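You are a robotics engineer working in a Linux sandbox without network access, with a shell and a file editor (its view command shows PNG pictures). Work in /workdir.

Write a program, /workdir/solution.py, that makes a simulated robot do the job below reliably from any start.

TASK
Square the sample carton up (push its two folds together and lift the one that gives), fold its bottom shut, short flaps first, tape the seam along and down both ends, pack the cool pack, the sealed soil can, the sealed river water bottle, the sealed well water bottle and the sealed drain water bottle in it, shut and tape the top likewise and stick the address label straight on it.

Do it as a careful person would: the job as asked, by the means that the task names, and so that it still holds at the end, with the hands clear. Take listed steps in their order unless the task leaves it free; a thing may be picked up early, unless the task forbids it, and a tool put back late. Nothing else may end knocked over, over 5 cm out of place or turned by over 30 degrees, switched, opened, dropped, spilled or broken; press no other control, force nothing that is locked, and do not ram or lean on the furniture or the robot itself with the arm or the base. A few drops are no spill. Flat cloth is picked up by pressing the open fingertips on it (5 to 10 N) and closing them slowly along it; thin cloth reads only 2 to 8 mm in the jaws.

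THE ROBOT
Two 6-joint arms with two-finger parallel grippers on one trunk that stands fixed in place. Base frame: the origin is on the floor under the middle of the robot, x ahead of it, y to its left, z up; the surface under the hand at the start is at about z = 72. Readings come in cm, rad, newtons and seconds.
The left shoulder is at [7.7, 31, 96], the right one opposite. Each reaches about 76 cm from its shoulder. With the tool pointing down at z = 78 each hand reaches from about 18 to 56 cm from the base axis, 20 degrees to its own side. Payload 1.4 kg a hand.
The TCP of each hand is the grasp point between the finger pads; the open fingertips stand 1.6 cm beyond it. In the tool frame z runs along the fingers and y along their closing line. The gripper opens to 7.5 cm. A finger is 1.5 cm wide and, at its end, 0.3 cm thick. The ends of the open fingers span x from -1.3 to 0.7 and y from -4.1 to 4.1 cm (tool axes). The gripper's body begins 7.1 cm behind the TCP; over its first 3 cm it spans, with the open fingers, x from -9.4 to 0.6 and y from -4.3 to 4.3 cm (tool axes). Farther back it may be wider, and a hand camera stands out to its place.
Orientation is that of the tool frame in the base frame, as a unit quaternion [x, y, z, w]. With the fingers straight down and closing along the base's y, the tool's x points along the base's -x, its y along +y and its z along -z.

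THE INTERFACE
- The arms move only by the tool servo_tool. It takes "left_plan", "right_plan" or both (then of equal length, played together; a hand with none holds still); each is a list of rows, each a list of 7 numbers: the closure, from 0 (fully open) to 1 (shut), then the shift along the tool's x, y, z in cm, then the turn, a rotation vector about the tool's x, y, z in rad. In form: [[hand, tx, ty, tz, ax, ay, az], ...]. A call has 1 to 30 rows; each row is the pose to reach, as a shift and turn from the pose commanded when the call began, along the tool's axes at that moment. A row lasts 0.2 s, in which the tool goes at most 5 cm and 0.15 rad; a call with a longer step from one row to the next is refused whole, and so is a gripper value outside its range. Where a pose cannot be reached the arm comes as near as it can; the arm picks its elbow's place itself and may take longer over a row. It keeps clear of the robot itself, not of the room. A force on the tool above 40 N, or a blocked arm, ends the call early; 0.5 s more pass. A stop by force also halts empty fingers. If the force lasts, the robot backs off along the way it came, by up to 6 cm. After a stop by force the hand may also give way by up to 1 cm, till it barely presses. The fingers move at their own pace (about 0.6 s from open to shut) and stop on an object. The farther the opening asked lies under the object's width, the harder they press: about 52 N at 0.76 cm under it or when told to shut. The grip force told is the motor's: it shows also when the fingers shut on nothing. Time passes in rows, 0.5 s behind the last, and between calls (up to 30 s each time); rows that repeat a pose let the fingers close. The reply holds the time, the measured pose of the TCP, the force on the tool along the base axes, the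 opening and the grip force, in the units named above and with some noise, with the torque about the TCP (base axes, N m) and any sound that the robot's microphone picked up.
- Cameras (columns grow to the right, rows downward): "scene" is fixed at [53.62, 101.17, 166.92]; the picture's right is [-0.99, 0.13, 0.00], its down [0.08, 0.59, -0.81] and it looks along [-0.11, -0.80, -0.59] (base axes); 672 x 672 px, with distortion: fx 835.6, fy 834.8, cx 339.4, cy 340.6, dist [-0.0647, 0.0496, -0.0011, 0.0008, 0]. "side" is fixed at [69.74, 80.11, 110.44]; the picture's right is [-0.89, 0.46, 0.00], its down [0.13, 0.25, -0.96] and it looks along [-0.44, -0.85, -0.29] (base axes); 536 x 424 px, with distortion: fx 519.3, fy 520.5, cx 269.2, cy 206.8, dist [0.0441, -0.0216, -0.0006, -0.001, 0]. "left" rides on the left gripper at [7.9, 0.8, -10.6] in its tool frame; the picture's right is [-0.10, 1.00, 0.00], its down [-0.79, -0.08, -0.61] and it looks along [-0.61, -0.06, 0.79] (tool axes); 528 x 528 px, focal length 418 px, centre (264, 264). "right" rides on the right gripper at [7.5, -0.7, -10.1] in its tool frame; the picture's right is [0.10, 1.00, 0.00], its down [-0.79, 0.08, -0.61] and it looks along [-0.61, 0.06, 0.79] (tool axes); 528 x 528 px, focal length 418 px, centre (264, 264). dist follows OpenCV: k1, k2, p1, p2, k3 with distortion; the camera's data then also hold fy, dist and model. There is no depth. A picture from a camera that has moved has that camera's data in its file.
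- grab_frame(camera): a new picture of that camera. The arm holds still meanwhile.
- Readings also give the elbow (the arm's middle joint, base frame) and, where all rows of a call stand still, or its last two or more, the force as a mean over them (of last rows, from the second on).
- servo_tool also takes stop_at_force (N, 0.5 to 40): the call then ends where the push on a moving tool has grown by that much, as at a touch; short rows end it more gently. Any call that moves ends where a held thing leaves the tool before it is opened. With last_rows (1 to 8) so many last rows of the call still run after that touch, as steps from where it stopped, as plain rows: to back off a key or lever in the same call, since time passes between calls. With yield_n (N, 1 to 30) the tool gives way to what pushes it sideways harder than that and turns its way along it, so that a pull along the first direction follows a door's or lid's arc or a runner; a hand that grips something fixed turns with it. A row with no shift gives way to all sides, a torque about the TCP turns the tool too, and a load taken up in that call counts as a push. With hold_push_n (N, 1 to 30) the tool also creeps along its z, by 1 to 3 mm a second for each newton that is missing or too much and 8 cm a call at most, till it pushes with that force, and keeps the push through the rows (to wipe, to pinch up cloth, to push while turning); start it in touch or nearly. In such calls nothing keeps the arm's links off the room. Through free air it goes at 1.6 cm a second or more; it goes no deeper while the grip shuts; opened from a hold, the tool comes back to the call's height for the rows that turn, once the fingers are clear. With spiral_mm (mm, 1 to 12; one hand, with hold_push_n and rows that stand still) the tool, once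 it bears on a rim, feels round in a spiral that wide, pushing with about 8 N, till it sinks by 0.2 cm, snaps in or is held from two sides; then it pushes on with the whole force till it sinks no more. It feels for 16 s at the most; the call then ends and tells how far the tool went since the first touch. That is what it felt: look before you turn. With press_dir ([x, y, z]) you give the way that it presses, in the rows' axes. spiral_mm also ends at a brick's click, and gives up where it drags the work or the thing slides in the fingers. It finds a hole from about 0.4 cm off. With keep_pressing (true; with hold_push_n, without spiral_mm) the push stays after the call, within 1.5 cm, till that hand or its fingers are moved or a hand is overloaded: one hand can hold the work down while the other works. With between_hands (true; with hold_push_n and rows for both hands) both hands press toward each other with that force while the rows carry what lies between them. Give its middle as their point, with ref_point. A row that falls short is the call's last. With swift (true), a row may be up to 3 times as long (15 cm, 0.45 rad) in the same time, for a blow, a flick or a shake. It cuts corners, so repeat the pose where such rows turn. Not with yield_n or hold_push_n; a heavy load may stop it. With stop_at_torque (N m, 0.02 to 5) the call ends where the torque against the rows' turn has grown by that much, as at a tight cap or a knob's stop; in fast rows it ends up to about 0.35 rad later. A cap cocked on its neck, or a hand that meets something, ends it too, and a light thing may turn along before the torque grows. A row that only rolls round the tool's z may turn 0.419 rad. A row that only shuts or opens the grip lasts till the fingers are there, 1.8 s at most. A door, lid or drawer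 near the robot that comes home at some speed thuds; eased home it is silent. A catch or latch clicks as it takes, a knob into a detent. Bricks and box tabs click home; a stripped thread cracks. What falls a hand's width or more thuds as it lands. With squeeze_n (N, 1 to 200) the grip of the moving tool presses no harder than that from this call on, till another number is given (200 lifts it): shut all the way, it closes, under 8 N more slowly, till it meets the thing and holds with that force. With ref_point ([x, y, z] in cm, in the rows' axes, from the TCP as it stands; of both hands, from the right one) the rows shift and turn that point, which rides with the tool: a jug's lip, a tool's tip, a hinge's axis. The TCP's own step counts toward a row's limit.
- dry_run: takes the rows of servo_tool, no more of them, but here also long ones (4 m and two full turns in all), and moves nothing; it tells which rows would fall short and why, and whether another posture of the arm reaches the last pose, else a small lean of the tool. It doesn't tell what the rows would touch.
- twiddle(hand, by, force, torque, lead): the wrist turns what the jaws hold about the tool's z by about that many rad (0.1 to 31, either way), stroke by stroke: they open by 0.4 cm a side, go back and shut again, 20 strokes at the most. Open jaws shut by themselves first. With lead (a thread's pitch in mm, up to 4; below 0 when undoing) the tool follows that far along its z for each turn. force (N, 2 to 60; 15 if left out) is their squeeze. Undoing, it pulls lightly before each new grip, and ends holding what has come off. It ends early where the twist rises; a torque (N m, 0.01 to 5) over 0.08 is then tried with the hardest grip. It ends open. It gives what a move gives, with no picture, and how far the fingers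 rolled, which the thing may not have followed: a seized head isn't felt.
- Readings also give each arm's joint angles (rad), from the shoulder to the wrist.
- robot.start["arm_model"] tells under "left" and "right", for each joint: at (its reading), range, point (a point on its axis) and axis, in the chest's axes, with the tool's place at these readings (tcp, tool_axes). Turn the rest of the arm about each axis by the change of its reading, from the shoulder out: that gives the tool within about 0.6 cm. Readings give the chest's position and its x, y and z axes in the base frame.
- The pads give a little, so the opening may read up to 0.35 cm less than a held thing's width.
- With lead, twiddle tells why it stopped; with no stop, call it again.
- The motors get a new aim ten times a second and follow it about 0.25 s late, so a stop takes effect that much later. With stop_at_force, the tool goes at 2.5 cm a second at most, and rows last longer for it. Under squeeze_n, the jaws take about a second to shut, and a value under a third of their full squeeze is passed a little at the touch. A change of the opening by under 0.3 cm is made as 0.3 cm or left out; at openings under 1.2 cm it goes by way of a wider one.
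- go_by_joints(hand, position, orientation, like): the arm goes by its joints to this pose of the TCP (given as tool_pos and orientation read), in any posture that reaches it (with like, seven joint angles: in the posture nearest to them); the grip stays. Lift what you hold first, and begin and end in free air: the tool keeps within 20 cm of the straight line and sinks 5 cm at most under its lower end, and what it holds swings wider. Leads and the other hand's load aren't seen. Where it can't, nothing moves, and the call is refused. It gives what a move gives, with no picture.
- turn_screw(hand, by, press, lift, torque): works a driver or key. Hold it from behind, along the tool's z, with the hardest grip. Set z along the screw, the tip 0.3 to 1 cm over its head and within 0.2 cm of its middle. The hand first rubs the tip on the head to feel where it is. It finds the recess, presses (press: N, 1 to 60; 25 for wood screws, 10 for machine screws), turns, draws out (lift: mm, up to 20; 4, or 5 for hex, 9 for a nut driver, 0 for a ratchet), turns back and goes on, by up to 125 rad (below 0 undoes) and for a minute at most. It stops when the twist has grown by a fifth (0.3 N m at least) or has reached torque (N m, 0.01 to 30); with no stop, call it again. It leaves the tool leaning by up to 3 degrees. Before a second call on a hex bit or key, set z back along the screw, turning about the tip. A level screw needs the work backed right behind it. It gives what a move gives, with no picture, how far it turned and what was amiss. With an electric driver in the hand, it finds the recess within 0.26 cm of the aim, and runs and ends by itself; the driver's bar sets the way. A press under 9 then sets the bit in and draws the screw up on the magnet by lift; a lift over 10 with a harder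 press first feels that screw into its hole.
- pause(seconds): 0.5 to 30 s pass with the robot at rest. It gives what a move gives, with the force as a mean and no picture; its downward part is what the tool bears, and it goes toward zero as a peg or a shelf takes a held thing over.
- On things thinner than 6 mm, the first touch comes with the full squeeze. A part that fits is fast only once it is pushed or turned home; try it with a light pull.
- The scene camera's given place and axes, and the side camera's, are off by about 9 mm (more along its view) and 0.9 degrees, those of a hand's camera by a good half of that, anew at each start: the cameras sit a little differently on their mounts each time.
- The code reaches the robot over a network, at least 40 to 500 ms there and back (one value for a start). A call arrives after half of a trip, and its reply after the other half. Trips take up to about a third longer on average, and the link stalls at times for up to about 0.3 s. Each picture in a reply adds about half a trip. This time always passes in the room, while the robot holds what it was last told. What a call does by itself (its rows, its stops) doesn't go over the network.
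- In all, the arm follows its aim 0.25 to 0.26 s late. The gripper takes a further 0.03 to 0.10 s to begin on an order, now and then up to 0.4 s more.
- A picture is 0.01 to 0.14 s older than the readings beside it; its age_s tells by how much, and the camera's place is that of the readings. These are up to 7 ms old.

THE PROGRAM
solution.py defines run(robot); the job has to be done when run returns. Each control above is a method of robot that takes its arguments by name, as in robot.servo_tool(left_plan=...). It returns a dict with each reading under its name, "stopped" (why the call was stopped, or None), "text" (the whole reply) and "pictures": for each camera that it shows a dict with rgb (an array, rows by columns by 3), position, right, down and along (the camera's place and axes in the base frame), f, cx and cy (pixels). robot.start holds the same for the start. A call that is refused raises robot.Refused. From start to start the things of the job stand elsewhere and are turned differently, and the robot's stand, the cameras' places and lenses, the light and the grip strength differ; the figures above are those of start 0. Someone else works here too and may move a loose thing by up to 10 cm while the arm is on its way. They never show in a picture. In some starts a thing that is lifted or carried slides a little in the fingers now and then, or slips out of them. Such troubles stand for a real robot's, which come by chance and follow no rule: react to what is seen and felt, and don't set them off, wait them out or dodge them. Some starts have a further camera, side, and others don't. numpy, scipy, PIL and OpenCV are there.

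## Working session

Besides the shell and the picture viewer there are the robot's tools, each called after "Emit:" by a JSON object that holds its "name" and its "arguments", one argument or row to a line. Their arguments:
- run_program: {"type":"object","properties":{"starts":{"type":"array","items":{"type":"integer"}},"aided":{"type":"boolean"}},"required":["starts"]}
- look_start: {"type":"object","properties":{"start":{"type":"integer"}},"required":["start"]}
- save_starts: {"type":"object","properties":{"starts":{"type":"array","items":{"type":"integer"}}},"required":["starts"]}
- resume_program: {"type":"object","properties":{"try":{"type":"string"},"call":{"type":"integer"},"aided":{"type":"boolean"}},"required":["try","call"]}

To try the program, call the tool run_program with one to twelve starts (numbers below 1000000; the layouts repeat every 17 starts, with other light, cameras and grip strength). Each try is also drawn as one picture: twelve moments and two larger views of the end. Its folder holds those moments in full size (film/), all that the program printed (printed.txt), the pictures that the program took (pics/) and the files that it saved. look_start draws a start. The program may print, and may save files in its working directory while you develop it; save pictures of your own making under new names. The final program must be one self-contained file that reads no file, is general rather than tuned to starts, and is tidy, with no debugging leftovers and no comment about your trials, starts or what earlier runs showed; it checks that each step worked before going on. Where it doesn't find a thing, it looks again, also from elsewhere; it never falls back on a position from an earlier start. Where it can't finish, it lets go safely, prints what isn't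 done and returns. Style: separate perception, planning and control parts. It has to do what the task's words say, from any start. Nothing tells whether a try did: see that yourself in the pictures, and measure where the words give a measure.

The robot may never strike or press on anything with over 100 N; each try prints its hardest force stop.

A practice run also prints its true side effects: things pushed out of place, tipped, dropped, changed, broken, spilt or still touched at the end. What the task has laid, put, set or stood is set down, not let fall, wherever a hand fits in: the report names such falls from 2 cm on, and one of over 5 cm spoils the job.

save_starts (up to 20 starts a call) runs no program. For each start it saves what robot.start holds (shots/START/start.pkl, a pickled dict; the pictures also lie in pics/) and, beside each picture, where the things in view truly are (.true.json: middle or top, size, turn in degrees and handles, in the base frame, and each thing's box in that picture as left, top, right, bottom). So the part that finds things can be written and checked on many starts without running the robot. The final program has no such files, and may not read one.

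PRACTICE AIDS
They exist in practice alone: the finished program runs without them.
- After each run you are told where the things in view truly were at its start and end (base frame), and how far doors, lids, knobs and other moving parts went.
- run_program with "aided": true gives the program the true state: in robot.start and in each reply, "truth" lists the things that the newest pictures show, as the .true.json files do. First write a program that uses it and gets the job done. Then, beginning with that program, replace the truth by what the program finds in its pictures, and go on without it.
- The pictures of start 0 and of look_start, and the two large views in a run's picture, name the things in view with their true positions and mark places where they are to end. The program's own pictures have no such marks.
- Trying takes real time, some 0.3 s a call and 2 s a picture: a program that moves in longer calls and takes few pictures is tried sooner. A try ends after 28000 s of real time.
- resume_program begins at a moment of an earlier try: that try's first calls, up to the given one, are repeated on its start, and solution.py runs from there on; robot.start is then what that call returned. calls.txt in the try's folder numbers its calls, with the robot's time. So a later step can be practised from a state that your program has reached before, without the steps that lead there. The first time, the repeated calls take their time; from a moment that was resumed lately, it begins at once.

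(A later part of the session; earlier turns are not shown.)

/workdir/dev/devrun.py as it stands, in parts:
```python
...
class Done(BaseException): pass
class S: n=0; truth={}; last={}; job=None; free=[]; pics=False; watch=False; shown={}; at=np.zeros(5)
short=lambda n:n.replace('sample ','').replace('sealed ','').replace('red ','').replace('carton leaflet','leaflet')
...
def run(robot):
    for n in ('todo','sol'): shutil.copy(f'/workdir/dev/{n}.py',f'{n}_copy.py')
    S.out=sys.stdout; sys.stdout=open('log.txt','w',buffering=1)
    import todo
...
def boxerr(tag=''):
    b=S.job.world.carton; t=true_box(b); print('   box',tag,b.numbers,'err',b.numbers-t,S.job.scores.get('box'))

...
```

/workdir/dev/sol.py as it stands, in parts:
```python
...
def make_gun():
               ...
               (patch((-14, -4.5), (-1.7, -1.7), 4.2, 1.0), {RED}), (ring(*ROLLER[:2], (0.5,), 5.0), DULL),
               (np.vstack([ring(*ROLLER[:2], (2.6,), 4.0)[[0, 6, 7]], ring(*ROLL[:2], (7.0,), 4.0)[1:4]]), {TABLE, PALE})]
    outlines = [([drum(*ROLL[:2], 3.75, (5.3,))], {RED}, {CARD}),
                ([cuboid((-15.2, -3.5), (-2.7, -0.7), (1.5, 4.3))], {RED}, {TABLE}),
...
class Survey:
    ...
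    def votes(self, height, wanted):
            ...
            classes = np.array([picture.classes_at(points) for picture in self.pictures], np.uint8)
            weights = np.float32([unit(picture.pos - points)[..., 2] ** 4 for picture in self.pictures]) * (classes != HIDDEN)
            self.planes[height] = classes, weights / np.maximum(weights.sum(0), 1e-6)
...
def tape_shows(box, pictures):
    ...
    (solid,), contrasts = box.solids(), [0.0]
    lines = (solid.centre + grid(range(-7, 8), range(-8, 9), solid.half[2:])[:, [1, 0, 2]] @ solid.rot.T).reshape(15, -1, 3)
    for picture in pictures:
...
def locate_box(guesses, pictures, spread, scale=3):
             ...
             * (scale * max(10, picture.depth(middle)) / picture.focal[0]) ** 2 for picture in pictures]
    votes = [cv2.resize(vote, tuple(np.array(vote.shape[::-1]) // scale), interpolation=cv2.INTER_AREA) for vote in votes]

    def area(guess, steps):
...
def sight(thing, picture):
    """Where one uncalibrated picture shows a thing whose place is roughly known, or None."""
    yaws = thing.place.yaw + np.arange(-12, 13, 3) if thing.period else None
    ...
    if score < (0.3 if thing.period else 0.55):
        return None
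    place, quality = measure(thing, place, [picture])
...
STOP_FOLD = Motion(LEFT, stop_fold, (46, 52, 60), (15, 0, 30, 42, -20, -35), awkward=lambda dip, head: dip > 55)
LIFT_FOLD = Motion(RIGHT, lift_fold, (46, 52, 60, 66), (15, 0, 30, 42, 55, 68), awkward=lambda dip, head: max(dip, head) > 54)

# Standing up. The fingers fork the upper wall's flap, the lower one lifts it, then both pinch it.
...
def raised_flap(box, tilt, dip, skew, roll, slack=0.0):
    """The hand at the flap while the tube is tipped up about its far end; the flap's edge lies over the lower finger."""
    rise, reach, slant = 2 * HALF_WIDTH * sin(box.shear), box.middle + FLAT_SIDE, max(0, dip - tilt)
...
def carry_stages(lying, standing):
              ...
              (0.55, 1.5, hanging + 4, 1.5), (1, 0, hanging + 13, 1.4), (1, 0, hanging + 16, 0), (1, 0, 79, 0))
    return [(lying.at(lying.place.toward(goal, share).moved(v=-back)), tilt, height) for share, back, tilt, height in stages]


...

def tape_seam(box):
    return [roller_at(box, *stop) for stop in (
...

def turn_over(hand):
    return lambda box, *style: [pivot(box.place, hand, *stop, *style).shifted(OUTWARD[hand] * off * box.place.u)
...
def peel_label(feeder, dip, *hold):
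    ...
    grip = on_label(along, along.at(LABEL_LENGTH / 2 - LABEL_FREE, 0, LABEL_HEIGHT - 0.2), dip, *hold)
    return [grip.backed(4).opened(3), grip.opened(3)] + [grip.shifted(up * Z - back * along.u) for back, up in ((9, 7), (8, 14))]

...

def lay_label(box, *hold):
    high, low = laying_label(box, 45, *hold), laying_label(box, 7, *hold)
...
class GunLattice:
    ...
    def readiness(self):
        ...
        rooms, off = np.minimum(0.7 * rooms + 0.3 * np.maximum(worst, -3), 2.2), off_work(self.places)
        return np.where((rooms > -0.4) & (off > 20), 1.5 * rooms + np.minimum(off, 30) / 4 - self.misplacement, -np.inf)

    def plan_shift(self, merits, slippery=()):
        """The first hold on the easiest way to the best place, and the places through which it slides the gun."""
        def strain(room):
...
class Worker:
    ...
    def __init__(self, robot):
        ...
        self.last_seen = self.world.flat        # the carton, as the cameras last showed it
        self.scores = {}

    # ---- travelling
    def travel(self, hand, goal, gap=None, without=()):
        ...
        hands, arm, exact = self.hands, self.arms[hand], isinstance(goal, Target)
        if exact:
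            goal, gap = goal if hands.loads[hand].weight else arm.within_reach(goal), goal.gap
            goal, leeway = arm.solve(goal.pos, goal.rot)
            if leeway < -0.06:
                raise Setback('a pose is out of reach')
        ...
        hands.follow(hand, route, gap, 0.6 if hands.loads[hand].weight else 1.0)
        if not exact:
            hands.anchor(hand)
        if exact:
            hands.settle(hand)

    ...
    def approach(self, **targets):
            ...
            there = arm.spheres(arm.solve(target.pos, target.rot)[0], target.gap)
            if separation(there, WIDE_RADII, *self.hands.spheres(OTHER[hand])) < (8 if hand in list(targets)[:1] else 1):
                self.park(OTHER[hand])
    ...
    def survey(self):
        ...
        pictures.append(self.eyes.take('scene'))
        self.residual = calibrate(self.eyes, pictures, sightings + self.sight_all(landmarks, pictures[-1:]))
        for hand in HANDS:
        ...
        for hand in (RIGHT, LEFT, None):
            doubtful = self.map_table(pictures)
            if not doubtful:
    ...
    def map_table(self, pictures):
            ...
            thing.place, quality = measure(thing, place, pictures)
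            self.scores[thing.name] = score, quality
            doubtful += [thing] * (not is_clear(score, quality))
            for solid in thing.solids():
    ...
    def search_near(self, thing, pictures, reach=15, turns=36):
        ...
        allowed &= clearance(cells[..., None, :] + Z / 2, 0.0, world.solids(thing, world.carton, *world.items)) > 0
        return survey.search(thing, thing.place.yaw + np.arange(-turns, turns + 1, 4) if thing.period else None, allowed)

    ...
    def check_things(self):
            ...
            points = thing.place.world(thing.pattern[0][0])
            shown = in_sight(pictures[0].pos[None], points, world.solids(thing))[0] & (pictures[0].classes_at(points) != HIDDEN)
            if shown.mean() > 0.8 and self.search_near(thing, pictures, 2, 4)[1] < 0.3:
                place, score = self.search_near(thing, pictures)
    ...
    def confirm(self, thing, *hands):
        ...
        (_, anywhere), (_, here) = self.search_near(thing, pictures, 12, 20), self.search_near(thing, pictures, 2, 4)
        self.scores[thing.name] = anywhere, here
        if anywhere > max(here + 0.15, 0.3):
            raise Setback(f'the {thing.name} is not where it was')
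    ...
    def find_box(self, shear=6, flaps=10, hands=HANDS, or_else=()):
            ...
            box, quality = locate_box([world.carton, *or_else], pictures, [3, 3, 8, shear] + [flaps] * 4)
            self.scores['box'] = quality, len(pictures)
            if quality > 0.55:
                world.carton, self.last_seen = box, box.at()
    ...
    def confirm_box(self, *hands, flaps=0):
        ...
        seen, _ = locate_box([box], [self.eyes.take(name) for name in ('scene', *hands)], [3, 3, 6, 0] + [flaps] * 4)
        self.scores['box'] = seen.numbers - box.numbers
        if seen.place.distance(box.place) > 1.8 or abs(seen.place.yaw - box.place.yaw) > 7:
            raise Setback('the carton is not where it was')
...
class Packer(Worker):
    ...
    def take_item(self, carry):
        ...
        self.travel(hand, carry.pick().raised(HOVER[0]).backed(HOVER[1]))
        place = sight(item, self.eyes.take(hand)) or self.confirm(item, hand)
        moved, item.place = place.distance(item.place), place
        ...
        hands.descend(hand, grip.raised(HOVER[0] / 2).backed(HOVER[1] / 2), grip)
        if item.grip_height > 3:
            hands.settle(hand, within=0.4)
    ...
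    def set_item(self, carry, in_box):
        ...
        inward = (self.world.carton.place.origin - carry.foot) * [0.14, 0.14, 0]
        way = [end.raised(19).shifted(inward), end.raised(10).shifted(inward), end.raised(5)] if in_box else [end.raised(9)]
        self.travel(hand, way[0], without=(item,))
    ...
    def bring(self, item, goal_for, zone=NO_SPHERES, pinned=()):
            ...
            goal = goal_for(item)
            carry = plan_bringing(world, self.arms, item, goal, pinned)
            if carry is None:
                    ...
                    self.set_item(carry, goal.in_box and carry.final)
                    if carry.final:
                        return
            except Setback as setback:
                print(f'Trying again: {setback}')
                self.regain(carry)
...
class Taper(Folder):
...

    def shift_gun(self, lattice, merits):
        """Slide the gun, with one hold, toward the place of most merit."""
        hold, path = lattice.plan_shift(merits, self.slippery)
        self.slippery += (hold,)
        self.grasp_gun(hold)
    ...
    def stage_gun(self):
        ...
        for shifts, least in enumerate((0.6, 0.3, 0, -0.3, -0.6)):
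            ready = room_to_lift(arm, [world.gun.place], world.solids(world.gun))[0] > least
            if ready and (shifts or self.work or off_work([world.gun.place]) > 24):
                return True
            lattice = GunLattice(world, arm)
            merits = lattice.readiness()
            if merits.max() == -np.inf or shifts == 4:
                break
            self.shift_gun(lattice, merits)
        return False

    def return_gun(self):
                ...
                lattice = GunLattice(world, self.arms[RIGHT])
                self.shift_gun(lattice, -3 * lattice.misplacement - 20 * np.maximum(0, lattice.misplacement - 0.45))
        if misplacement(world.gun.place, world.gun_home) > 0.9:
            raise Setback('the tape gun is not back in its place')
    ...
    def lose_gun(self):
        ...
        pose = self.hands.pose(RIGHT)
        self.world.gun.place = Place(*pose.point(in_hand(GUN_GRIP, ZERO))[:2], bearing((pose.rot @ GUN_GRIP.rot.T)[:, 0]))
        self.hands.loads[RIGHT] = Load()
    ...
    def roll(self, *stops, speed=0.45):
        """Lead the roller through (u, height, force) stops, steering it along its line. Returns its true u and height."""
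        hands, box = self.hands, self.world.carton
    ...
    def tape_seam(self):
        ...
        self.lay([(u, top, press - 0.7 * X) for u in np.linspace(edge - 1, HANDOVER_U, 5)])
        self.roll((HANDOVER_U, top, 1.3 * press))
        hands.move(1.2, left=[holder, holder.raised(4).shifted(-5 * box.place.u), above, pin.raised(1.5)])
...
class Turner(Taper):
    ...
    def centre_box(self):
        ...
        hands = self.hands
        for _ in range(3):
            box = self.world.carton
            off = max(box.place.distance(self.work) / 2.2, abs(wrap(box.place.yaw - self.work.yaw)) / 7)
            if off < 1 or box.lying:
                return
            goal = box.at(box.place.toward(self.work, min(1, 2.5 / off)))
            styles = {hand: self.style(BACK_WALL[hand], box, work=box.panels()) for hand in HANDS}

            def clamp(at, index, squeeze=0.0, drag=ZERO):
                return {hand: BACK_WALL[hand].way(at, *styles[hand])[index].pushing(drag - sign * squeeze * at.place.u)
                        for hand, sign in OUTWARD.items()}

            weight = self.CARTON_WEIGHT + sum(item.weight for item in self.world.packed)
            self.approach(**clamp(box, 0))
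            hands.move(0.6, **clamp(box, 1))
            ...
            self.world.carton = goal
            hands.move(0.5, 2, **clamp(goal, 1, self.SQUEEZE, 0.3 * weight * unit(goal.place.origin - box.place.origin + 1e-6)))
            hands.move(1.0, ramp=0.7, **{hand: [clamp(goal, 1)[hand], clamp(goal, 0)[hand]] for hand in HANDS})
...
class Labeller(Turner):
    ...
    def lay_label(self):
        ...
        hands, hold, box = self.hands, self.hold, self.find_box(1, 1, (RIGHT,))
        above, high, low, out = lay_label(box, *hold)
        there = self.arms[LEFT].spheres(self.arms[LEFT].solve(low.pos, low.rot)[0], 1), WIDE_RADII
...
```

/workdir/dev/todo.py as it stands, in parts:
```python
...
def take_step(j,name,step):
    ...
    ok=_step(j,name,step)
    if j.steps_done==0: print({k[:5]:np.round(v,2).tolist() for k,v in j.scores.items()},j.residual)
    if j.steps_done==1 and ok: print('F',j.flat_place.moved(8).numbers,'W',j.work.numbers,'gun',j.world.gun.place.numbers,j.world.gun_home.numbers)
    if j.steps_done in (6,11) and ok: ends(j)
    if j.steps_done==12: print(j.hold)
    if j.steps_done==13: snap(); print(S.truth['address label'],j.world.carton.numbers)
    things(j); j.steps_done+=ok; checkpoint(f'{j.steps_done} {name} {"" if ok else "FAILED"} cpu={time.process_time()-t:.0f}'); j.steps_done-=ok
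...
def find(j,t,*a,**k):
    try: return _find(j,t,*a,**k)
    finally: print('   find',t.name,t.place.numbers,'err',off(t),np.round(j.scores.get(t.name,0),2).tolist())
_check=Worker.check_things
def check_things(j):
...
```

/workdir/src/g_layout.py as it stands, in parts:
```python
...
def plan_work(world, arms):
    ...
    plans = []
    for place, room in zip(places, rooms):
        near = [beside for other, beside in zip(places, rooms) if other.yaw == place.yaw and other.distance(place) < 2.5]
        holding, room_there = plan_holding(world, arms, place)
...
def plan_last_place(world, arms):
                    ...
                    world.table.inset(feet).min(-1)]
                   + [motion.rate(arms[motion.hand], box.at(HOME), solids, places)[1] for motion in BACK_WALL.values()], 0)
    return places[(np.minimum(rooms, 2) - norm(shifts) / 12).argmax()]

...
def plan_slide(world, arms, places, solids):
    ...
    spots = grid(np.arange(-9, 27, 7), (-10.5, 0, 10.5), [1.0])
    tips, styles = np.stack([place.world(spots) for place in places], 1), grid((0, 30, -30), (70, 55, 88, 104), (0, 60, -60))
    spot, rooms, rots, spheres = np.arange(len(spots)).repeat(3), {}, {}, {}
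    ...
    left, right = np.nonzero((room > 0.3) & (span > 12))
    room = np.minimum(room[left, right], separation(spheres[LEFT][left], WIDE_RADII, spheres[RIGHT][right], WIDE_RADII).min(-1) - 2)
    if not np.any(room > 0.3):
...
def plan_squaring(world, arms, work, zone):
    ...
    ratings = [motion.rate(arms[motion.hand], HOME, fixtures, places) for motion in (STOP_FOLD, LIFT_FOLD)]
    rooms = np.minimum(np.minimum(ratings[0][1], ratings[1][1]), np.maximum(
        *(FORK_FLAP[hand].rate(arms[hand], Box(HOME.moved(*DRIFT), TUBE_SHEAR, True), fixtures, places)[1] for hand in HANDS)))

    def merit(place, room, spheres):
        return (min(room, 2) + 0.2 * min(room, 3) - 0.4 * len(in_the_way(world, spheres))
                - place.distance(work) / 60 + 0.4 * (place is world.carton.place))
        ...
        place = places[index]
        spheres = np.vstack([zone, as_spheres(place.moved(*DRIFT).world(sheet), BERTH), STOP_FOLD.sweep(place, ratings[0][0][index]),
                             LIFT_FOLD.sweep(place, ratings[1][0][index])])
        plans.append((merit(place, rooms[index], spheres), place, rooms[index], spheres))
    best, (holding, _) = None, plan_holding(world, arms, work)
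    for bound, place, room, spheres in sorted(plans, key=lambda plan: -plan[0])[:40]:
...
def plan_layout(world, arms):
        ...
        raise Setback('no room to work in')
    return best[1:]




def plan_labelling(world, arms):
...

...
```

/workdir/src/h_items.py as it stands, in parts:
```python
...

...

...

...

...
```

```bash
cd /workdir; cp -r src tmp/src_142; sed -n 97,101p src/c_control.py; sed -n 189,190p src/g_layout.py; sed -n 64,65p src/h_items.py; sed -n 92,94p src/g_layout.py; sed -n 179,180p src/g_layout.py; sed -n 162,163p src/m_fold.py; cd dev; python3 - <<'EOF'
from ed import *
# --- behaviour
sub('n_','''            ready = room_to_lift(arm, [world.gun.place], world.solids(world.gun))[0] > least
            if ready and (shifts or self.work or off_work([world.gun.place]) > 24):
                return True''','''            room = room_to_lift(arm, [world.gun.place], world.solids(world.gun))[0]
            if room > least and (shifts or self.work or off_work([world.gun.place]) > 24):
                break''')
sub('n_','''            self.shift_gun(lattice, merits)
        return False''','''            self.shift_gun(lattice, merits)
        return room > -0.8''')
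sub('g_gun','''        return np.where((rooms > -0.4) & (off > 20), 1.5 * rooms + np.minimum(off, 30) / 4 - self.misplacement, -np.inf)''',
'''        merits = 1.5 * rooms + np.interp(off, (16, 20, 30), (2, 5, 7.5)) - self.misplacement
        return np.where((rooms > -0.4) & (off > 16), merits, -np.inf)''')
sub('n_','self.roll((HANDOVER_U, top, 1.3 * press))','self.roll((HANDOVER_U, top, max(1, 1.3 / self.firmness) * press))')
between('k_',"        place = sight(item, self.eyes.take(hand))","        if item.grip_height > 3:",'''        for _ in range(3):
            place = sight(item, self.eyes.take(hand)) or self.confirm(item, hand)
            moved, item.place = place.distance(item.place), place
            if moved > 2:
                return False
            grip = carry.pick()
            near = grip.raised(HOVER[0] / 2).backed(HOVER[1] / 2)
            hands.descend(hand, near, grip)
            if hands.lag(hand)[2] < 1.1:
                break
            hands.move(1.2, **{hand: near})                         # a finger has come down on it: look from closer
        else:
            raise Setback(f'the fingers do not get round the {item.name}')
''')
sub('k_','''        world = self.world
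        for _ in range(8):
            if world.in_box(item):''','''        world, relays = self.world, []
        for _ in range(8):
            if world.in_box(item):''')
sub('k_','plan_bringing(world, self.arms, item, goal, pinned)','plan_bringing(world, self.arms, item, goal, pinned, relays)')
sub('k_','''                    if carry.final:
                        return
''','''                    if carry.final:
                        return
                    relays.append(carry.foot)
''')
sub('h_','''def plan_bringing(world, arms, item, goal, pinned=()):
    """The next carry that brings an item to a goal: at once, or to a spot where it can be taken better."""''',
'''def plan_bringing(world, arms, item, goal, pinned=(), relays=()):
    """The next carry that brings an item to a goal: at once, or to a new spot where it can be taken better."""''')
sub('h_','''    direct, ends = plan_carry(world, arms, item, goal, pinned), {hand: goal.rooms[hand].max((0, 1)) for hand in HANDS}
    if direct and direct.merit > np.max(list(ends.values())) - EXTRA_CARRY:
        return direct
    spots = table_goal(world, arms, item, NO_SPHERES, (item.place.origin + world.carton.place.at(-20, -15)) / 2)
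''','''    direct, ends = plan_carry(world, arms, item, goal, pinned), {hand: goal.rooms[hand].max((0, 1)) for hand in HANDS}
    price, used = EXTRA_CARRY * (1 + len(relays)), as_spheres(np.reshape(relays, (-1, 3)))
    if direct and direct.merit > np.max(list(ends.values())) - price:
        return direct
    spots = table_goal(world, arms, item, used, (item.place.origin + world.carton.place.at(-20, -15)) / 2)
''')
sub('h_','direct.merit > relay.merit - EXTRA_CARRY','direct.merit > relay.merit - price')
# --- tidy
sub('j_','        self.scores = {}\n','')
sub('j_','self.residual = calibrate','calibrate')
sub('j_','            self.scores[thing.name] = score, quality\n            doubtful','            doubtful')
sub('j_','                self.scores[thing.name] = score, quality\n','')
sub('j_','        self.scores[thing.name] = anywhere, here\n','')
sub('j_',"            self.scores['box'] = quality, len(pictures)\n",'')
sub('j_',"        self.scores['box'] = seen.numbers - box.numbers\n",'')
sub('j_','''        if not exact:
            hands.anchor(hand)
        if exact:
            hands.settle(hand)''','''        if exact:
            hands.settle(hand)
        else:
            hands.anchor(hand)''')
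for a,b in (('hold_square','square_way'),('fold_short','short_flap_way'),('tape_seam','seam_way'),('turn_over','turning_way')):
    sub('f_',a,b,0)
sub('f_','def lay_label','def label_way'); sub('g_layout','lay_label(box','label_way(box'); sub('p_','= lay_label(box','= label_way(box')
sub('b_things','''               (np.vstack([ring(*ROLLER[:2], (2.6,), 4.0)[[0, 6, 7]], ring(*ROLL[:2], (7.0,), 4.0)[1:4]]), {TABLE, PALE})]''',
'''               (np.vstack([ring(*ROLLER[:2], (2.6,), 4.0)[[0, 6, 7]], ring(*ROLL[:2], (7.0,), 4.0)[1:4]]),
                {TABLE, PALE})]''')
sub('d_','''            weights = np.float32([unit(picture.pos - points)[..., 2] ** 4 for picture in self.pictures]) * (classes != HIDDEN)''',
'''            steepness = np.float32([unit(picture.pos - points)[..., 2] ** 4 for picture in self.pictures])
            weights = steepness * (classes != HIDDEN)''')
sub('d_','''    lines = (solid.centre + grid(range(-7, 8), range(-8, 9), solid.half[2:])[:, [1, 0, 2]] @ solid.rot.T).reshape(15, -1, 3)''',
'''    lines = grid(range(-7, 8), range(-8, 9), solid.half[2:])[:, [1, 0, 2]]
    lines = (solid.centre + lines @ solid.rot.T).reshape(15, -1, 3)''')
sub('d_','''// scale), interpolation=cv2.INTER_AREA) for vote in votes]''','''// scale), interpolation=cv2.INTER_AREA)
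             for vote in votes]''')
sub('f_','''(15, 0, 30, 42, 55, 68), awkward''','''(15, 0, 30, 42, 55, 68),
                   awkward''')
sub('f_','''"""The hand at the flap while the tube is tipped up about its far end; the flap's edge lies over the lower finger."""''',
'''"""The hand at the flap while the tube is tipped up about its far end; the flap's edge lies on the lower finger."""''')
sub('f_',''', tilt, height) for share, back, tilt, height in stages]''',''', tilt, height)
            for share, back, tilt, height in stages]''')
sub('f_','''    return [grip.backed(4).opened(3), grip.opened(3)] + [grip.shifted(up * Z - back * along.u) for back, up in ((9, 7), (8, 14))]''',
'''    peeling = [grip.shifted(up * Z - back * along.u) for back, up in ((9, 7), (8, 14))]
    return [grip.backed(4).opened(3), grip.opened(3), *peeling]''')
sub('g_layout','''in zip(places, rooms) if other.yaw == place.yaw and''','''in zip(places, rooms)
                if other.yaw == place.yaw and''')
sub('g_layout','''solids, places)[1] for motion in BACK_WALL.values()], 0)''','''solids, places)[1]
                      for motion in BACK_WALL.values()], 0)''')
sub('g_layout','''    tips, styles = np.stack([place.world(spots) for place in places], 1), grid((0, 30, -30), (70, 55, 88, 104), (0, 60, -60))''',
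'''    tips = np.stack([place.world(spots) for place in places], 1)
    styles = grid((0, 30, -30), (70, 55, 88, 104), (0, 60, -60))''')
sub('g_layout','''    room = np.minimum(room[left, right], separation(spheres[LEFT][left], WIDE_RADII, spheres[RIGHT][right], WIDE_RADII).min(-1) - 2)''',
'''    apart = separation(spheres[LEFT][left], WIDE_RADII, spheres[RIGHT][right], WIDE_RADII).min(-1)
    room = np.minimum(room[left, right], apart - 2)''')
between('g_layout','    rooms = np.minimum(np.minimum(ratings[0][1]','\n    def merit','''    tube = Box(HOME.moved(*DRIFT), TUBE_SHEAR, True)
    forking = np.maximum(*(FORK_FLAP[hand].rate(arms[hand], tube, fixtures, places)[1] for hand in HANDS))
    rooms = np.min([ratings[0][1], ratings[1][1], forking], 0)
''')
between('g_layout','        spheres = np.vstack([zone, as_spheres(place.moved(*DRIFT)','        plans.append((merit(place, rooms','''        spheres = np.vstack([zone, as_spheres(place.moved(*DRIFT).world(sheet), BERTH),
                             STOP_FOLD.sweep(place, ratings[0][0][index]),
                             LIFT_FOLD.sweep(place, ratings[1][0][index])])
''')
sub('g_layout','    return best[1:]\n\n\n\n\ndef plan_labelling','    return best[1:]\n\n\ndef plan_labelling')
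sub('h_','''    return Target.tip(foot + (item.grip_height + PAD[2]) * lean[:, 2], lean @ aim(head, dip), item.width + GRIP_SLACK, PAD)''',
'''    point = foot + (item.grip_height + PAD[2]) * lean[:, 2]
    return Target.tip(point, lean @ aim(head, dip), item.width + GRIP_SLACK, PAD)''')
between('h_','    stretch = np.min(','\n\ndef box_goal','''    feet, able = feet[order], free[order, :, None]
    stretch = np.min([norm((feet - arm.base)[:, :2]) for arm in arms.values()], 0)
    detour = (norm(feet - near) / 60 + np.maximum(0, stretch - 52) / 8)[:, None, None]
    rooms = {hand: np.min([rate_grips(arms, hand, item, feet, HEADS, solids, able=able, shift=shift)
                           for shift in {0, -item.reach}], 0) - detour for hand in HANDS}
    return Goal(feet, HEADS, rooms)
''')
sub('h_','''    feet, heads = [box.place.at(u, v, BOARD * 2 + height)], box.place.yaw + np.arange(0, 360, 180 if item.period else 15)''',
'''    feet = [box.place.at(u, v, BOARD * 2 + height)]
    heads = box.place.yaw + np.arange(0, 360, 180 if item.period else 15)''')
sub('h_','''work, DIPS > 70, lean) for hand in HANDS}''','''work, DIPS > 70, lean)
             for hand in HANDS}''')
sub('h_','''        self.pick_head, self.pick_yaw, self.foot, self.set_head, self.lean = pick_head, item.place.yaw, foot, set_head, lean''',
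'''        self.pick_head, self.pick_yaw = pick_head, item.place.yaw
        self.foot, self.set_head, self.lean = foot, set_head, lean''')
sub('h_','''(rooms - 2) for hand, rooms in spots.rooms.items()}''','''(rooms - 2)
                   for hand, rooms in spots.rooms.items()}''')
sub('j_','''            if separation(there, WIDE_RADII, *self.hands.spheres(OTHER[hand])) < (8 if hand in list(targets)[:1] else 1):''',
'''            berth = 8 if hand in list(targets)[:1] else 1
            if separation(there, WIDE_RADII, *self.hands.spheres(OTHER[hand])) < berth:''')
sub('j_','''        return survey.search(thing, thing.place.yaw + np.arange(-turns, turns + 1, 4) if thing.period else None, allowed)''',
'''        yaws = thing.place.yaw + np.arange(-turns, turns + 1, 4) if thing.period else None
        return survey.search(thing, yaws, allowed)''')
sub('j_','''            shown = in_sight(pictures[0].pos[None], points, world.solids(thing))[0] & (pictures[0].classes_at(points) != HIDDEN)''',
'''            shown = in_sight(pictures[0].pos[None], points, world.solids(thing))[0]
            shown &= pictures[0].classes_at(points) != HIDDEN''')
sub('k_','''        way = [end.raised(19).shifted(inward), end.raised(10).shifted(inward), end.raised(5)] if in_box else [end.raised(9)]''',
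'''        way = [end.raised(9)]
        if in_box:
            way = [end.raised(19).shifted(inward), end.raised(10).shifted(inward), end.raised(5)]''')
sub('m_','''            moment = np.interp(angle - rest, (0, 15, 30), (0.1, 0.33, 0.38)) * np.cross(Z, heading(box.place.yaw + side))''',
'''            hinge = np.cross(Z, heading(box.place.yaw + side))
            moment = np.interp(angle - rest, (0, 15, 30), (0.1, 0.33, 0.38)) * hinge''')
sub('m_','''for share, force in stops] for hand, rest in rests.items()})''','''for share, force in stops]
            for hand, rest in rests.items()})''')
sub('n_','''        self.world.gun.place = Place(*pose.point(in_hand(GUN_GRIP, ZERO))[:2], bearing((pose.rot @ GUN_GRIP.rot.T)[:, 0]))''',
'''        yaw = bearing((pose.rot @ GUN_GRIP.rot.T)[:, 0])
        self.world.gun.place = Place(*pose.point(in_hand(GUN_GRIP, ZERO))[:2], yaw)''')
sub('n_','''steering it along its line. Returns its true u and height."""''','''steering it along its line. Returns its u and height."""''')
sub('o_','''            hands.move(0.5, 2, **clamp(goal, 1, self.SQUEEZE, 0.3 * weight * unit(goal.place.origin - box.place.origin + 1e-6)))''',
'''            drag = 0.3 * weight * unit(goal.place.origin - box.place.origin + 1e-6)
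            hands.move(0.5, 2, **clamp(goal, 1, self.SQUEEZE, drag))''')
sub('./devrun.py',"S.job.scores.get('box'))","S.score)")
sub('./devrun.py',"class S: n=0;","class S: score=None; n=0;")
sub('./todo.py',"    if j.steps_done==0: print({k[:5]:np.round(v,2).tolist() for k,v in j.scores.items()},j.residual)\n","")
sub('./todo.py',"np.round(j.scores.get(t.name,0),2).tolist()","S.score")
sub('./todo.py',"_check=Worker","""_ic,_lb=sol.is_clear,sol.locate_box
def is_clear(*a): S.score=np.round(a,2).tolist(); return _ic(*a)
def locate_box(*a,**k): r=_lb(*a,**k); S.score=round(float(r[1]),2); return r
sol.is_clear,sol.locate_box=is_clear,locate_box
_check=Worker""")
EOF
cd ..; sed -n 96,101p src/c_control.py;  grep -n "hinge" src/m_fold.py
```

```text
            pos, rot = self.command[hand]
            with suppress(Setback):
                self.call('go_by_joints', hand=hand, position=pos.tolist(), like=list(self.reading[hand + '_joint angles']),
                          orientation=Rotation.from_matrix(rot).as_quat().tolist())
                self.adrift.remove(hand)
        spheres = np.vstack([zone, as_spheres(place.moved(*DRIFT).world(sheet), BERTH), STOP_FOLD.sweep(place, ratings[0][0][index]),
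                             LIFT_FOLD.sweep(place, ratings[1][0][index])])
    rooms = {hand: np.min([rate_grips(arms, hand, item, feet[order], HEADS, solids, able=free[order, :, None], shift=shift)
                           for shift in {0, -item.reach}], 0) - detour for hand in HANDS}
    rooms = np.min([clearance(feet, 0.0, world.gun.solids(world.gun_home)) - 1, clearance(feet, 0.0, solids) - 1,
                    world.table.inset(feet).min(-1)]
                   + [motion.rate(arms[motion.hand], box.at(HOME), solids, places)[1] for motion in BACK_WALL.values()], 0)
    rooms = np.minimum(np.minimum(ratings[0][1], ratings[1][1]), np.maximum(
        *(FORK_FLAP[hand].rate(arms[hand], Box(HOME.moved(*DRIFT), TUBE_SHEAR, True), fixtures, places)[1] for hand in HANDS)))
        hands.move(0.7 if min(rests.values()) < 70 else CREEP, **{
            hand: [on(hand, rest + share * (89 - rest), force) for share, force in stops] for hand, rest in rests.items()})
        if hand in self.adrift:
            pos, rot = self.command[hand]
            with suppress(Setback):
                self.call('go_by_joints', hand=hand, position=pos.tolist(), like=list(self.reading[hand + '_joint angles']),
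                          orientation=Rotation.from_matrix(rot).as_quat().tolist())
                self.adrift.remove(hand)
106:            hinge = np.cross(Z, heading(box.place.yaw + side))
107:            moment = np.interp(angle - rest, (0, 15, 30), (0.1, 0.33, 0.38)) * hinge
```

```bash
cd /workdir/dev; python3 - <<'EOF'
from ed import *
sub('c_','''                self.call('go_by_joints', hand=hand, position=pos.tolist(), like=list(self.reading[hand + '_joint angles']),
                          orientation=Rotation.from_matrix(rot).as_quat().tolist())''','''                self.call('go_by_joints', hand=hand, position=pos.tolist(),
                          orientation=Rotation.from_matrix(rot).as_quat().tolist(),
                          like=list(self.reading[hand + '_joint angles']))''')
EOF
./build; awk 'length>120 {print FILENAME":"FNR}' ../src/*.py; python3 -m pyflakes sol.py 2>&1 | head; cd ../tmp; cat > m3.py <<'EOF'
import cv2,numpy as np,sys,glob
rows=[]
for d in sorted(glob.glob(f'/workdir/runs/{sys.argv[1]}_*')):
    a,b=cv2.imread(d+'/ends7.png'),cv2.imread(d+'/ends12.png')
    if b is None: continue
    im=cv2.resize(np.hstack([a,b]),None,fx=.55,fy=.55,interpolation=cv2.INTER_AREA); cv2.putText(im,d.split('_')[-1],(5,15),0,.5,(0,255,255),2); rows.append(im)
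rows+= [0*rows[0]]*(len(rows)%2)
cv2.imwrite('/workdir/tmp/z.png',np.vstack([np.hstack(rows[i:i+2]) for i in range(0,len(rows),2)]))
EOF
python3 m3.py 142; cat > m4.py <<'EOF'
from st import *
j,T=load('142_start97',356); w=j.world; arm=j.arms[RIGHT]
for start in ([10.5,-36.7,321.5],[20.5,-40.9,45.7]):
  w.gun.place=Place(*start)
  for shifts,least in enumerate((0.6, 0.3, 0, -0.3, -0.6)):
    r=room_to_lift(arm,[w.gun.place],w.solids(w.gun))[0]; print(w.gun.place.numbers,r,off_work([w.gun.place]))
    if r>least: break
    L=GunLattice(w,arm); m=L.readiness()
    if m.max()==-np.inf: print('none'); break
    hold,path=L.plan_shift(m); w.gun.place=path[-1]; print(' hold',GUN_HOLDS.index(hold),len(path),'best',L.places[m.argmax()].numbers)
  L=GunLattice(w,arm); hold,path=L.plan_shift(-3 * L.misplacement - 20 * np.maximum(0, L.misplacement - 0.45)); print('back',path[-1].numbers)
EOF
python3 m4.py
```

```text
python3.13: No module named pyflakes
[ 10.5 -36.7 321.5] -4.816818950716835 [34.9]
 hold 9 14 best [ 22.5 -38.2 246.5]
[ 21.  -42.7 411.5] -0.1811947003717409 [22.8]
 hold 3 9 best [ 12.  -53.2 434. ]
[ 12.  -53.2 434. ] 0.672445661723597 [35.]
back [ 10.5 -35.2 329. ]
[ 20.5 -40.9  45.7] -1.779710107164935 [22.2][ WARN:0@0.012] global loadsave.cpp:275 findDecoder imread_('/workdir/runs/142_start100/ends12.png'): can't open/read file: check file path/integrity
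[ WARN:0@0.059] global loadsave.cpp:275 findDecoder imread_('/workdir/runs/142_start94/ends12.png'): can't open/read file: check file path/integrity
[ WARN:0@0.072] global loadsave.cpp:275 findDecoder imread_('/workdir/runs/142_start97/ends7.png'): can't open/read file: check file path/integrity
[ WARN:0@0.072] global loadsave.cpp:275 findDecoder imread_('/workdir/runs/142_start97/ends12.png'): can't open/read file: check file path/integrity
Traceback (most recent call last):
  File "/workdir/tmp/m4.py", line 10, in <module>
    hold,path=L.plan_shift(m); w.gun.place=path[-1]; print(' hold',GUN_HOLDS.index(hold),len(path),'best',L.places[m.argmax()].numbers)
              ~~~~~~~~~~~~^^^
  File "/workdir/dev/sol.py", line 2042, in plan_shift
    raise Setback('no way to shift the tape gun')
sol.Setback: no way to shift the tape gun
```

View /workdir/tmp/z.png

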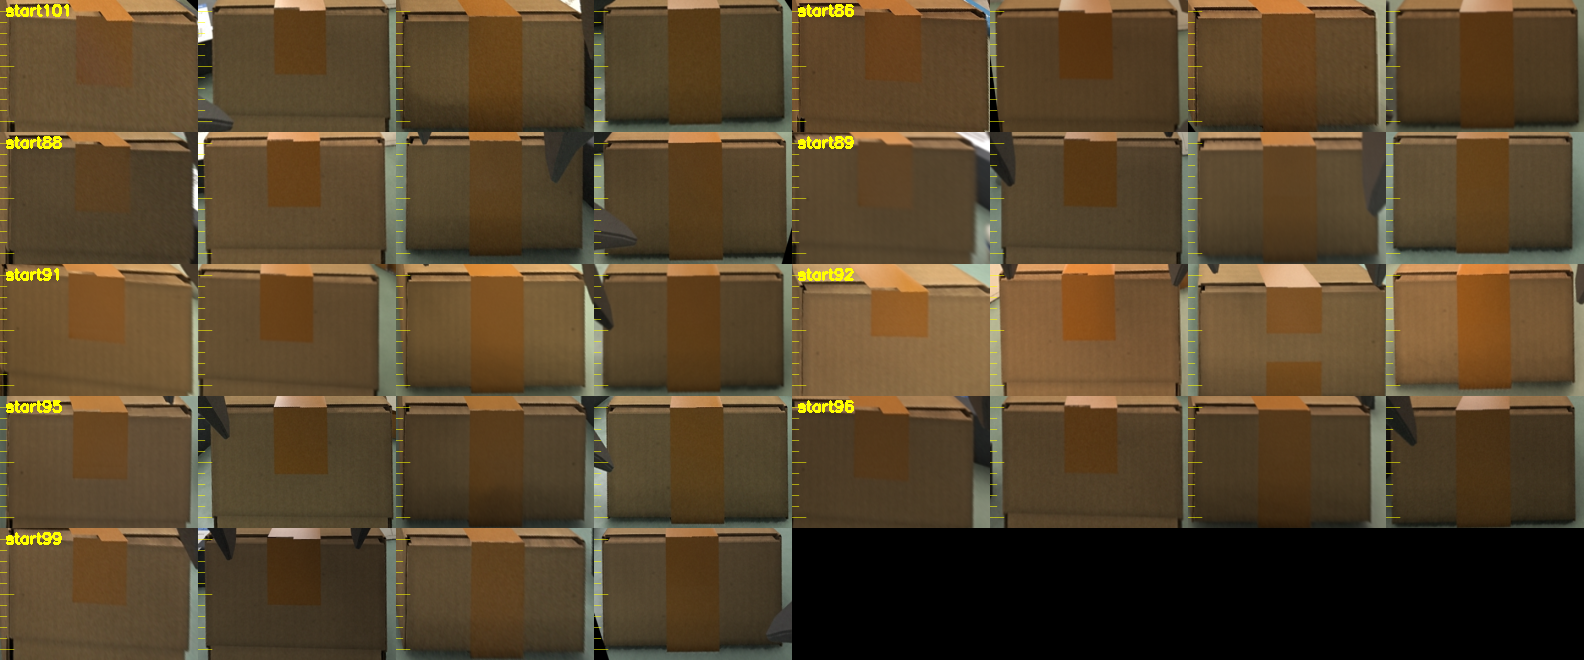

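```bash
cd /workdir/dev; python3 - <<'EOF'
from ed import *
sub('g_gun','''        """The first hold on the easiest way to the best place, and the places through which it slides the gun."""''',
'''        """The first hold on the easiest way to the best place and the places that it leads through, or None."""''')
sub('g_gun',"            raise Setback('no way to shift the tape gun')","            return None")
sub('n_','''    def shift_gun(self, lattice, merits):
        """Slide the gun, with one hold, toward the place of most merit."""
        hold, path = lattice.plan_shift(merits, self.slippery)
        self.slippery''','''    def shift_gun(self, hold, path):
        """Slide the gun, with one hold, through these places."""
        self.slippery''')
sub('n_','''            merits = lattice.readiness()
            if merits.max() == -np.inf or shifts == 4:
                break
            self.shift_gun(lattice, merits)
''','''            shift = shifts < 4 and lattice.plan_shift(lattice.readiness(), self.slippery)
            if not shift:
                break
            self.shift_gun(*shift)
''')
sub('n_','''                self.shift_gun(lattice, -3 * lattice.misplacement - 20 * np.maximum(0, lattice.misplacement - 0.45))
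''','''                merits = -3 * lattice.misplacement - 20 * np.maximum(0, lattice.misplacement - 0.45)
                if shift := lattice.plan_shift(merits, self.slippery):
                    self.shift_gun(*shift)
''')
EOF
./build; cat stub.py; cat dups.py; cd ../tmp; sed -i 's/hold,path=L.plan_shift(m)/hold,path=L.plan_shift(m) or (GUN_HOLDS[0],[w.gun.place])/' k10.py; cat > m5.py <<'EOF'
from st import *
import re
# gun staging only, for all recent runs
for d in sorted(glob.glob('/workdir/runs/14[12]_*'))[int(sys.argv[1])::2]:
    n=int(re.search(r'checkpoint (\d+) 1 find everything on the table  cpu',open(d+'/log.txt').read())[1]); run=d.split('/')[-1]
    j,T=load(run,n); w=j.world; w.gun_home=w.gun.place; arm=j.arms[RIGHT]; legs=[]
    for shifts,least in enumerate((0.6, 0.3, 0, -0.3, -0.6)):
        r=room_to_lift(arm,[w.gun.place],w.solids(w.gun))[0]
        if r>least and (shifts or off_work([w.gun.place])>24): break
        L=GunLattice(w,arm); s=shifts<4 and L.plan_shift(L.readiness())
        if not s: legs.append('none'); break
        w.gun.place=s[1][-1]; legs.append(GUN_HOLDS.index(s[0]))
    old=re.search(r'^F .* gun (\[.*?\])',open(d+'/log.txt').read(),re.M)
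    print(run,'L',int(run.split('start')[1])%17,w.gun_home.numbers,w.gun.place.numbers,legs,f'{r:.1f} off {off_work([w.gun.place])[0]:.0f}','was',old and old[1],flush=True)
EOF
(python3 m5.py 0 > m5a.txt 2>&1 &  python3 m5.py 1 > m5b.txt 2>&1; wait); cat m5a.txt m5b.txt | sort -k3 -n
```

```text
import sys; sys.path.insert(0,'/workdir/dev')
def run(robot):
    import devrun; devrun.run(robot)
import ast,collections
t=ast.parse(open('/workdir/dev/sol.py').read()); c=collections.Counter()
for n in t.body:
    if isinstance(n,(ast.FunctionDef,ast.ClassDef)): c[n.name]+=1
    if isinstance(n,ast.Assign):
        for x in n.targets:
            for y in ast.walk(x):
                if isinstance(y,ast.Name): c[y.id]+=1
d=[k for k,v in c.items() if v>1]
if d: print('DUPLICATE',d)
141_start68 L 0 [  4.  -50.8 325.7] [  1.  -53.8 348.2] [7] 3.2 off 52 was [  1.5 -52.9 353.8]
142_start86 L 1 [  2.1 -48.1 326.8] [ -0.9 -52.6 356.8] [7] 3.0 off 52 was [ -3.2 -51.9 345.6]
141_start70 L 2 [ 12.2 -50.8 325.1] [  9.2 -53.8 355.1] [7] 3.6 off 47 was [ 10.8 -53.  353.4]
141_start71 L 3 [  1.2 -47.9 325.1] [ -1.8 -52.4 355.1] [8] 2.9 off 53 was [ -0.3 -50.6 354.3]
142_start88 L 3 [  1.  -47.8 324.2] [ -2.  -52.3 354.2] [8] 2.7 off 53 was [ -1.8 -51.7 351.1]
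142_start89 L 4 [  8.8 -47.  325.2] [  4.3 -53.  355.2] [8] 1.9 off 49 was [  5.8 -50.6 355.5]
141_start73 L 5 [  1.7 -46.9 325.2] [ -2.8 -52.9 347.7] [8] 2.4 off 54 was [  0.2 -51.6 358.7]
142_start91 L 6 [ 20.3 -43.8 324.4] [ 21.8 -48.3 384.4] [7] 2.7 off 33 was [ 20.3 -49.2 378.4]
141_start75 L 7 [ 44.9 -27.4  11.1] [ 34.4 -33.4 -56.4] [0] 2.6 off 19 was [ 44.8 -34.   48.7]
142_start92 L 7 [ 45.  -27.5  11.2] [ 34.5 -33.5 -56.3] [0] 2.7 off 19 was [ 34.2 -34.9 -54.6]
141_start76 L 8 [  5.4 -50.6 327.4] [  2.4 -53.6 349.9] [7] 3.2 off 51 was [  2.8 -51.2 350.6]
141_start77 L 9 [ 48.7 -32.9  10.6] [ 48.7 -41.9  40.6] [0] 3.3 off 23 was [ 48.6 -41.9  41.9]
142_start94 L 9 [ 48.6 -33.1  11.2] [ 48.6 -42.1  41.2] [0] 2.9 off 23 was [ 48.2 -41.9  39.9]
141_start78 L 10 [ 11.5 -36.7 326.2] [ 20.5 -42.7 408.7] [9] 0.4 off 23 was None
142_start95 L 10 [ 11.8 -36.4 323.1] [ 20.8 -43.9 413.1] [9] 0.5 off 24 was [ 19.6 -42.7 408.9]
141_start79 L 11 [ -4.7 -50.7 325.2] [ -4.7 -52.2 347.7] [7] 2.8 off 55 was [ -5.3 -52.6 342.4]
142_start96 L 11 [ -4.6 -51.7 326.7] [ -6.1 -53.2 341.7] [0] 2.3 off 57 was [ -4.6 -51.2 346.1]
141_start80 L 12 [ 10.  -37.1 321.9] [ 11.5 -53.6 434.4] [10, 1] 0.2 off 36 was [ 19.8 -40.7 407.1]
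142_start97 L 12 [ 10.1 -37.  321.4] [ 11.6 -53.5 433.9] [10, 3] 0.4 off 35 was [ 20.5 -40.9 405.7]
141_start81 L 13 [ 10.1 -47.2 325.7] [ 10.1 -53.2 378.2] [8] 2.6 off 43 was [  7.6 -51.3 356.8]
142_start99 L 14 [ 14.5 -47.6 326.7] [ 11.5 -53.6 356.7] [7] 3.3 off 45 was [ 11.5 -51.9 370.7]
141_start83 L 15 [ 48.8 -57.   11.5] [ 47.3 -58.5  19. ] [0] 3.3 off 40 was [ 46.8 -57.8  20.5]
142_start100 L 15 [ 48.9 -56.8  11.5] [ 47.4 -58.3  19. ] [0] 3.1 off 40 was [ 47.8 -57.9  20.2]
142_start101 L 16 [  3.9 -57.7 325.9] [  3.9 -57.7 325.9] [] 1.0 off 54 was [  3.7 -57.8 324.8]
```

```bash
cd /workdir/dev; cat > bundle <<'EOF'
#!/usr/bin/env python3
# solution.py = program + logging harness in one file
import re
sol,dev,todo=(open(f'/workdir/dev/{n}.py').read() for n in ('sol','devrun','todo'))
dev=dev.replace("    for n in ('todo','sol'): shutil.copy(f'/workdir/dev/{n}.py',f'{n}_copy.py')\n","    open('sol_copy.py','w').write(sol.SOURCE)\n")
todo=re.sub(r"    if os.path.exists\('/workdir/dev/once.py'\).*\n","",todo).replace("print(S.truth['address label'],","print(S.truth.get('address label'),")
open('/workdir/solution.py','w').write(f'''import sys, types
PARTS = [('sol', {sol!r}), ('devrun', {dev!r}), ('todo', {todo!r})]
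def run(robot):
    for name, text in PARTS:
        module = sys.modules[name] = types.ModuleType(name)
        exec(compile(text, name + '.py', 'exec'), vars(module))
        module.SOURCE = text
    sys.modules['devrun'].run(robot)
''')
EOF
chmod +x bundle; ./build; ./bundle; cd /workdir/tmp; python3 - <<'EOF'
import sys,pickle,os
os.makedirs('/tmp/bt',exist_ok=True); os.chdir('/tmp/bt')
import importlib.util
sp=importlib.util.spec_from_file_location('solution','/workdir/solution.py'); m=importlib.util.module_from_spec(sp); sp.loader.exec_module(m)
class R:
    Refused=KeyError
    start=pickle.load(open('/workdir/shots/1000/start.pkl','rb'))
    def servo_tool(s,**k): raise ValueError('stop here')
    def grab_frame(s,**k): raise ValueError('stop here')
m.run(R()); print(os.listdir('.'),open('log.txt').read()[-400:])
EOF
```

```text
ABORT   File "sol.py", line 852, in play
  File "devrun.py", line 31, in send
AttributeError: type object 'S' has no attribute 'reply'

['log.txt', 'sol_copy.py', 'state', 'free.pkl'] ABORT   File "sol.py", line 852, in play
  File "devrun.py", line 31, in send
AttributeError: type object 'S' has no attribute 'reply'

== checkpoint 2 end t=0
```

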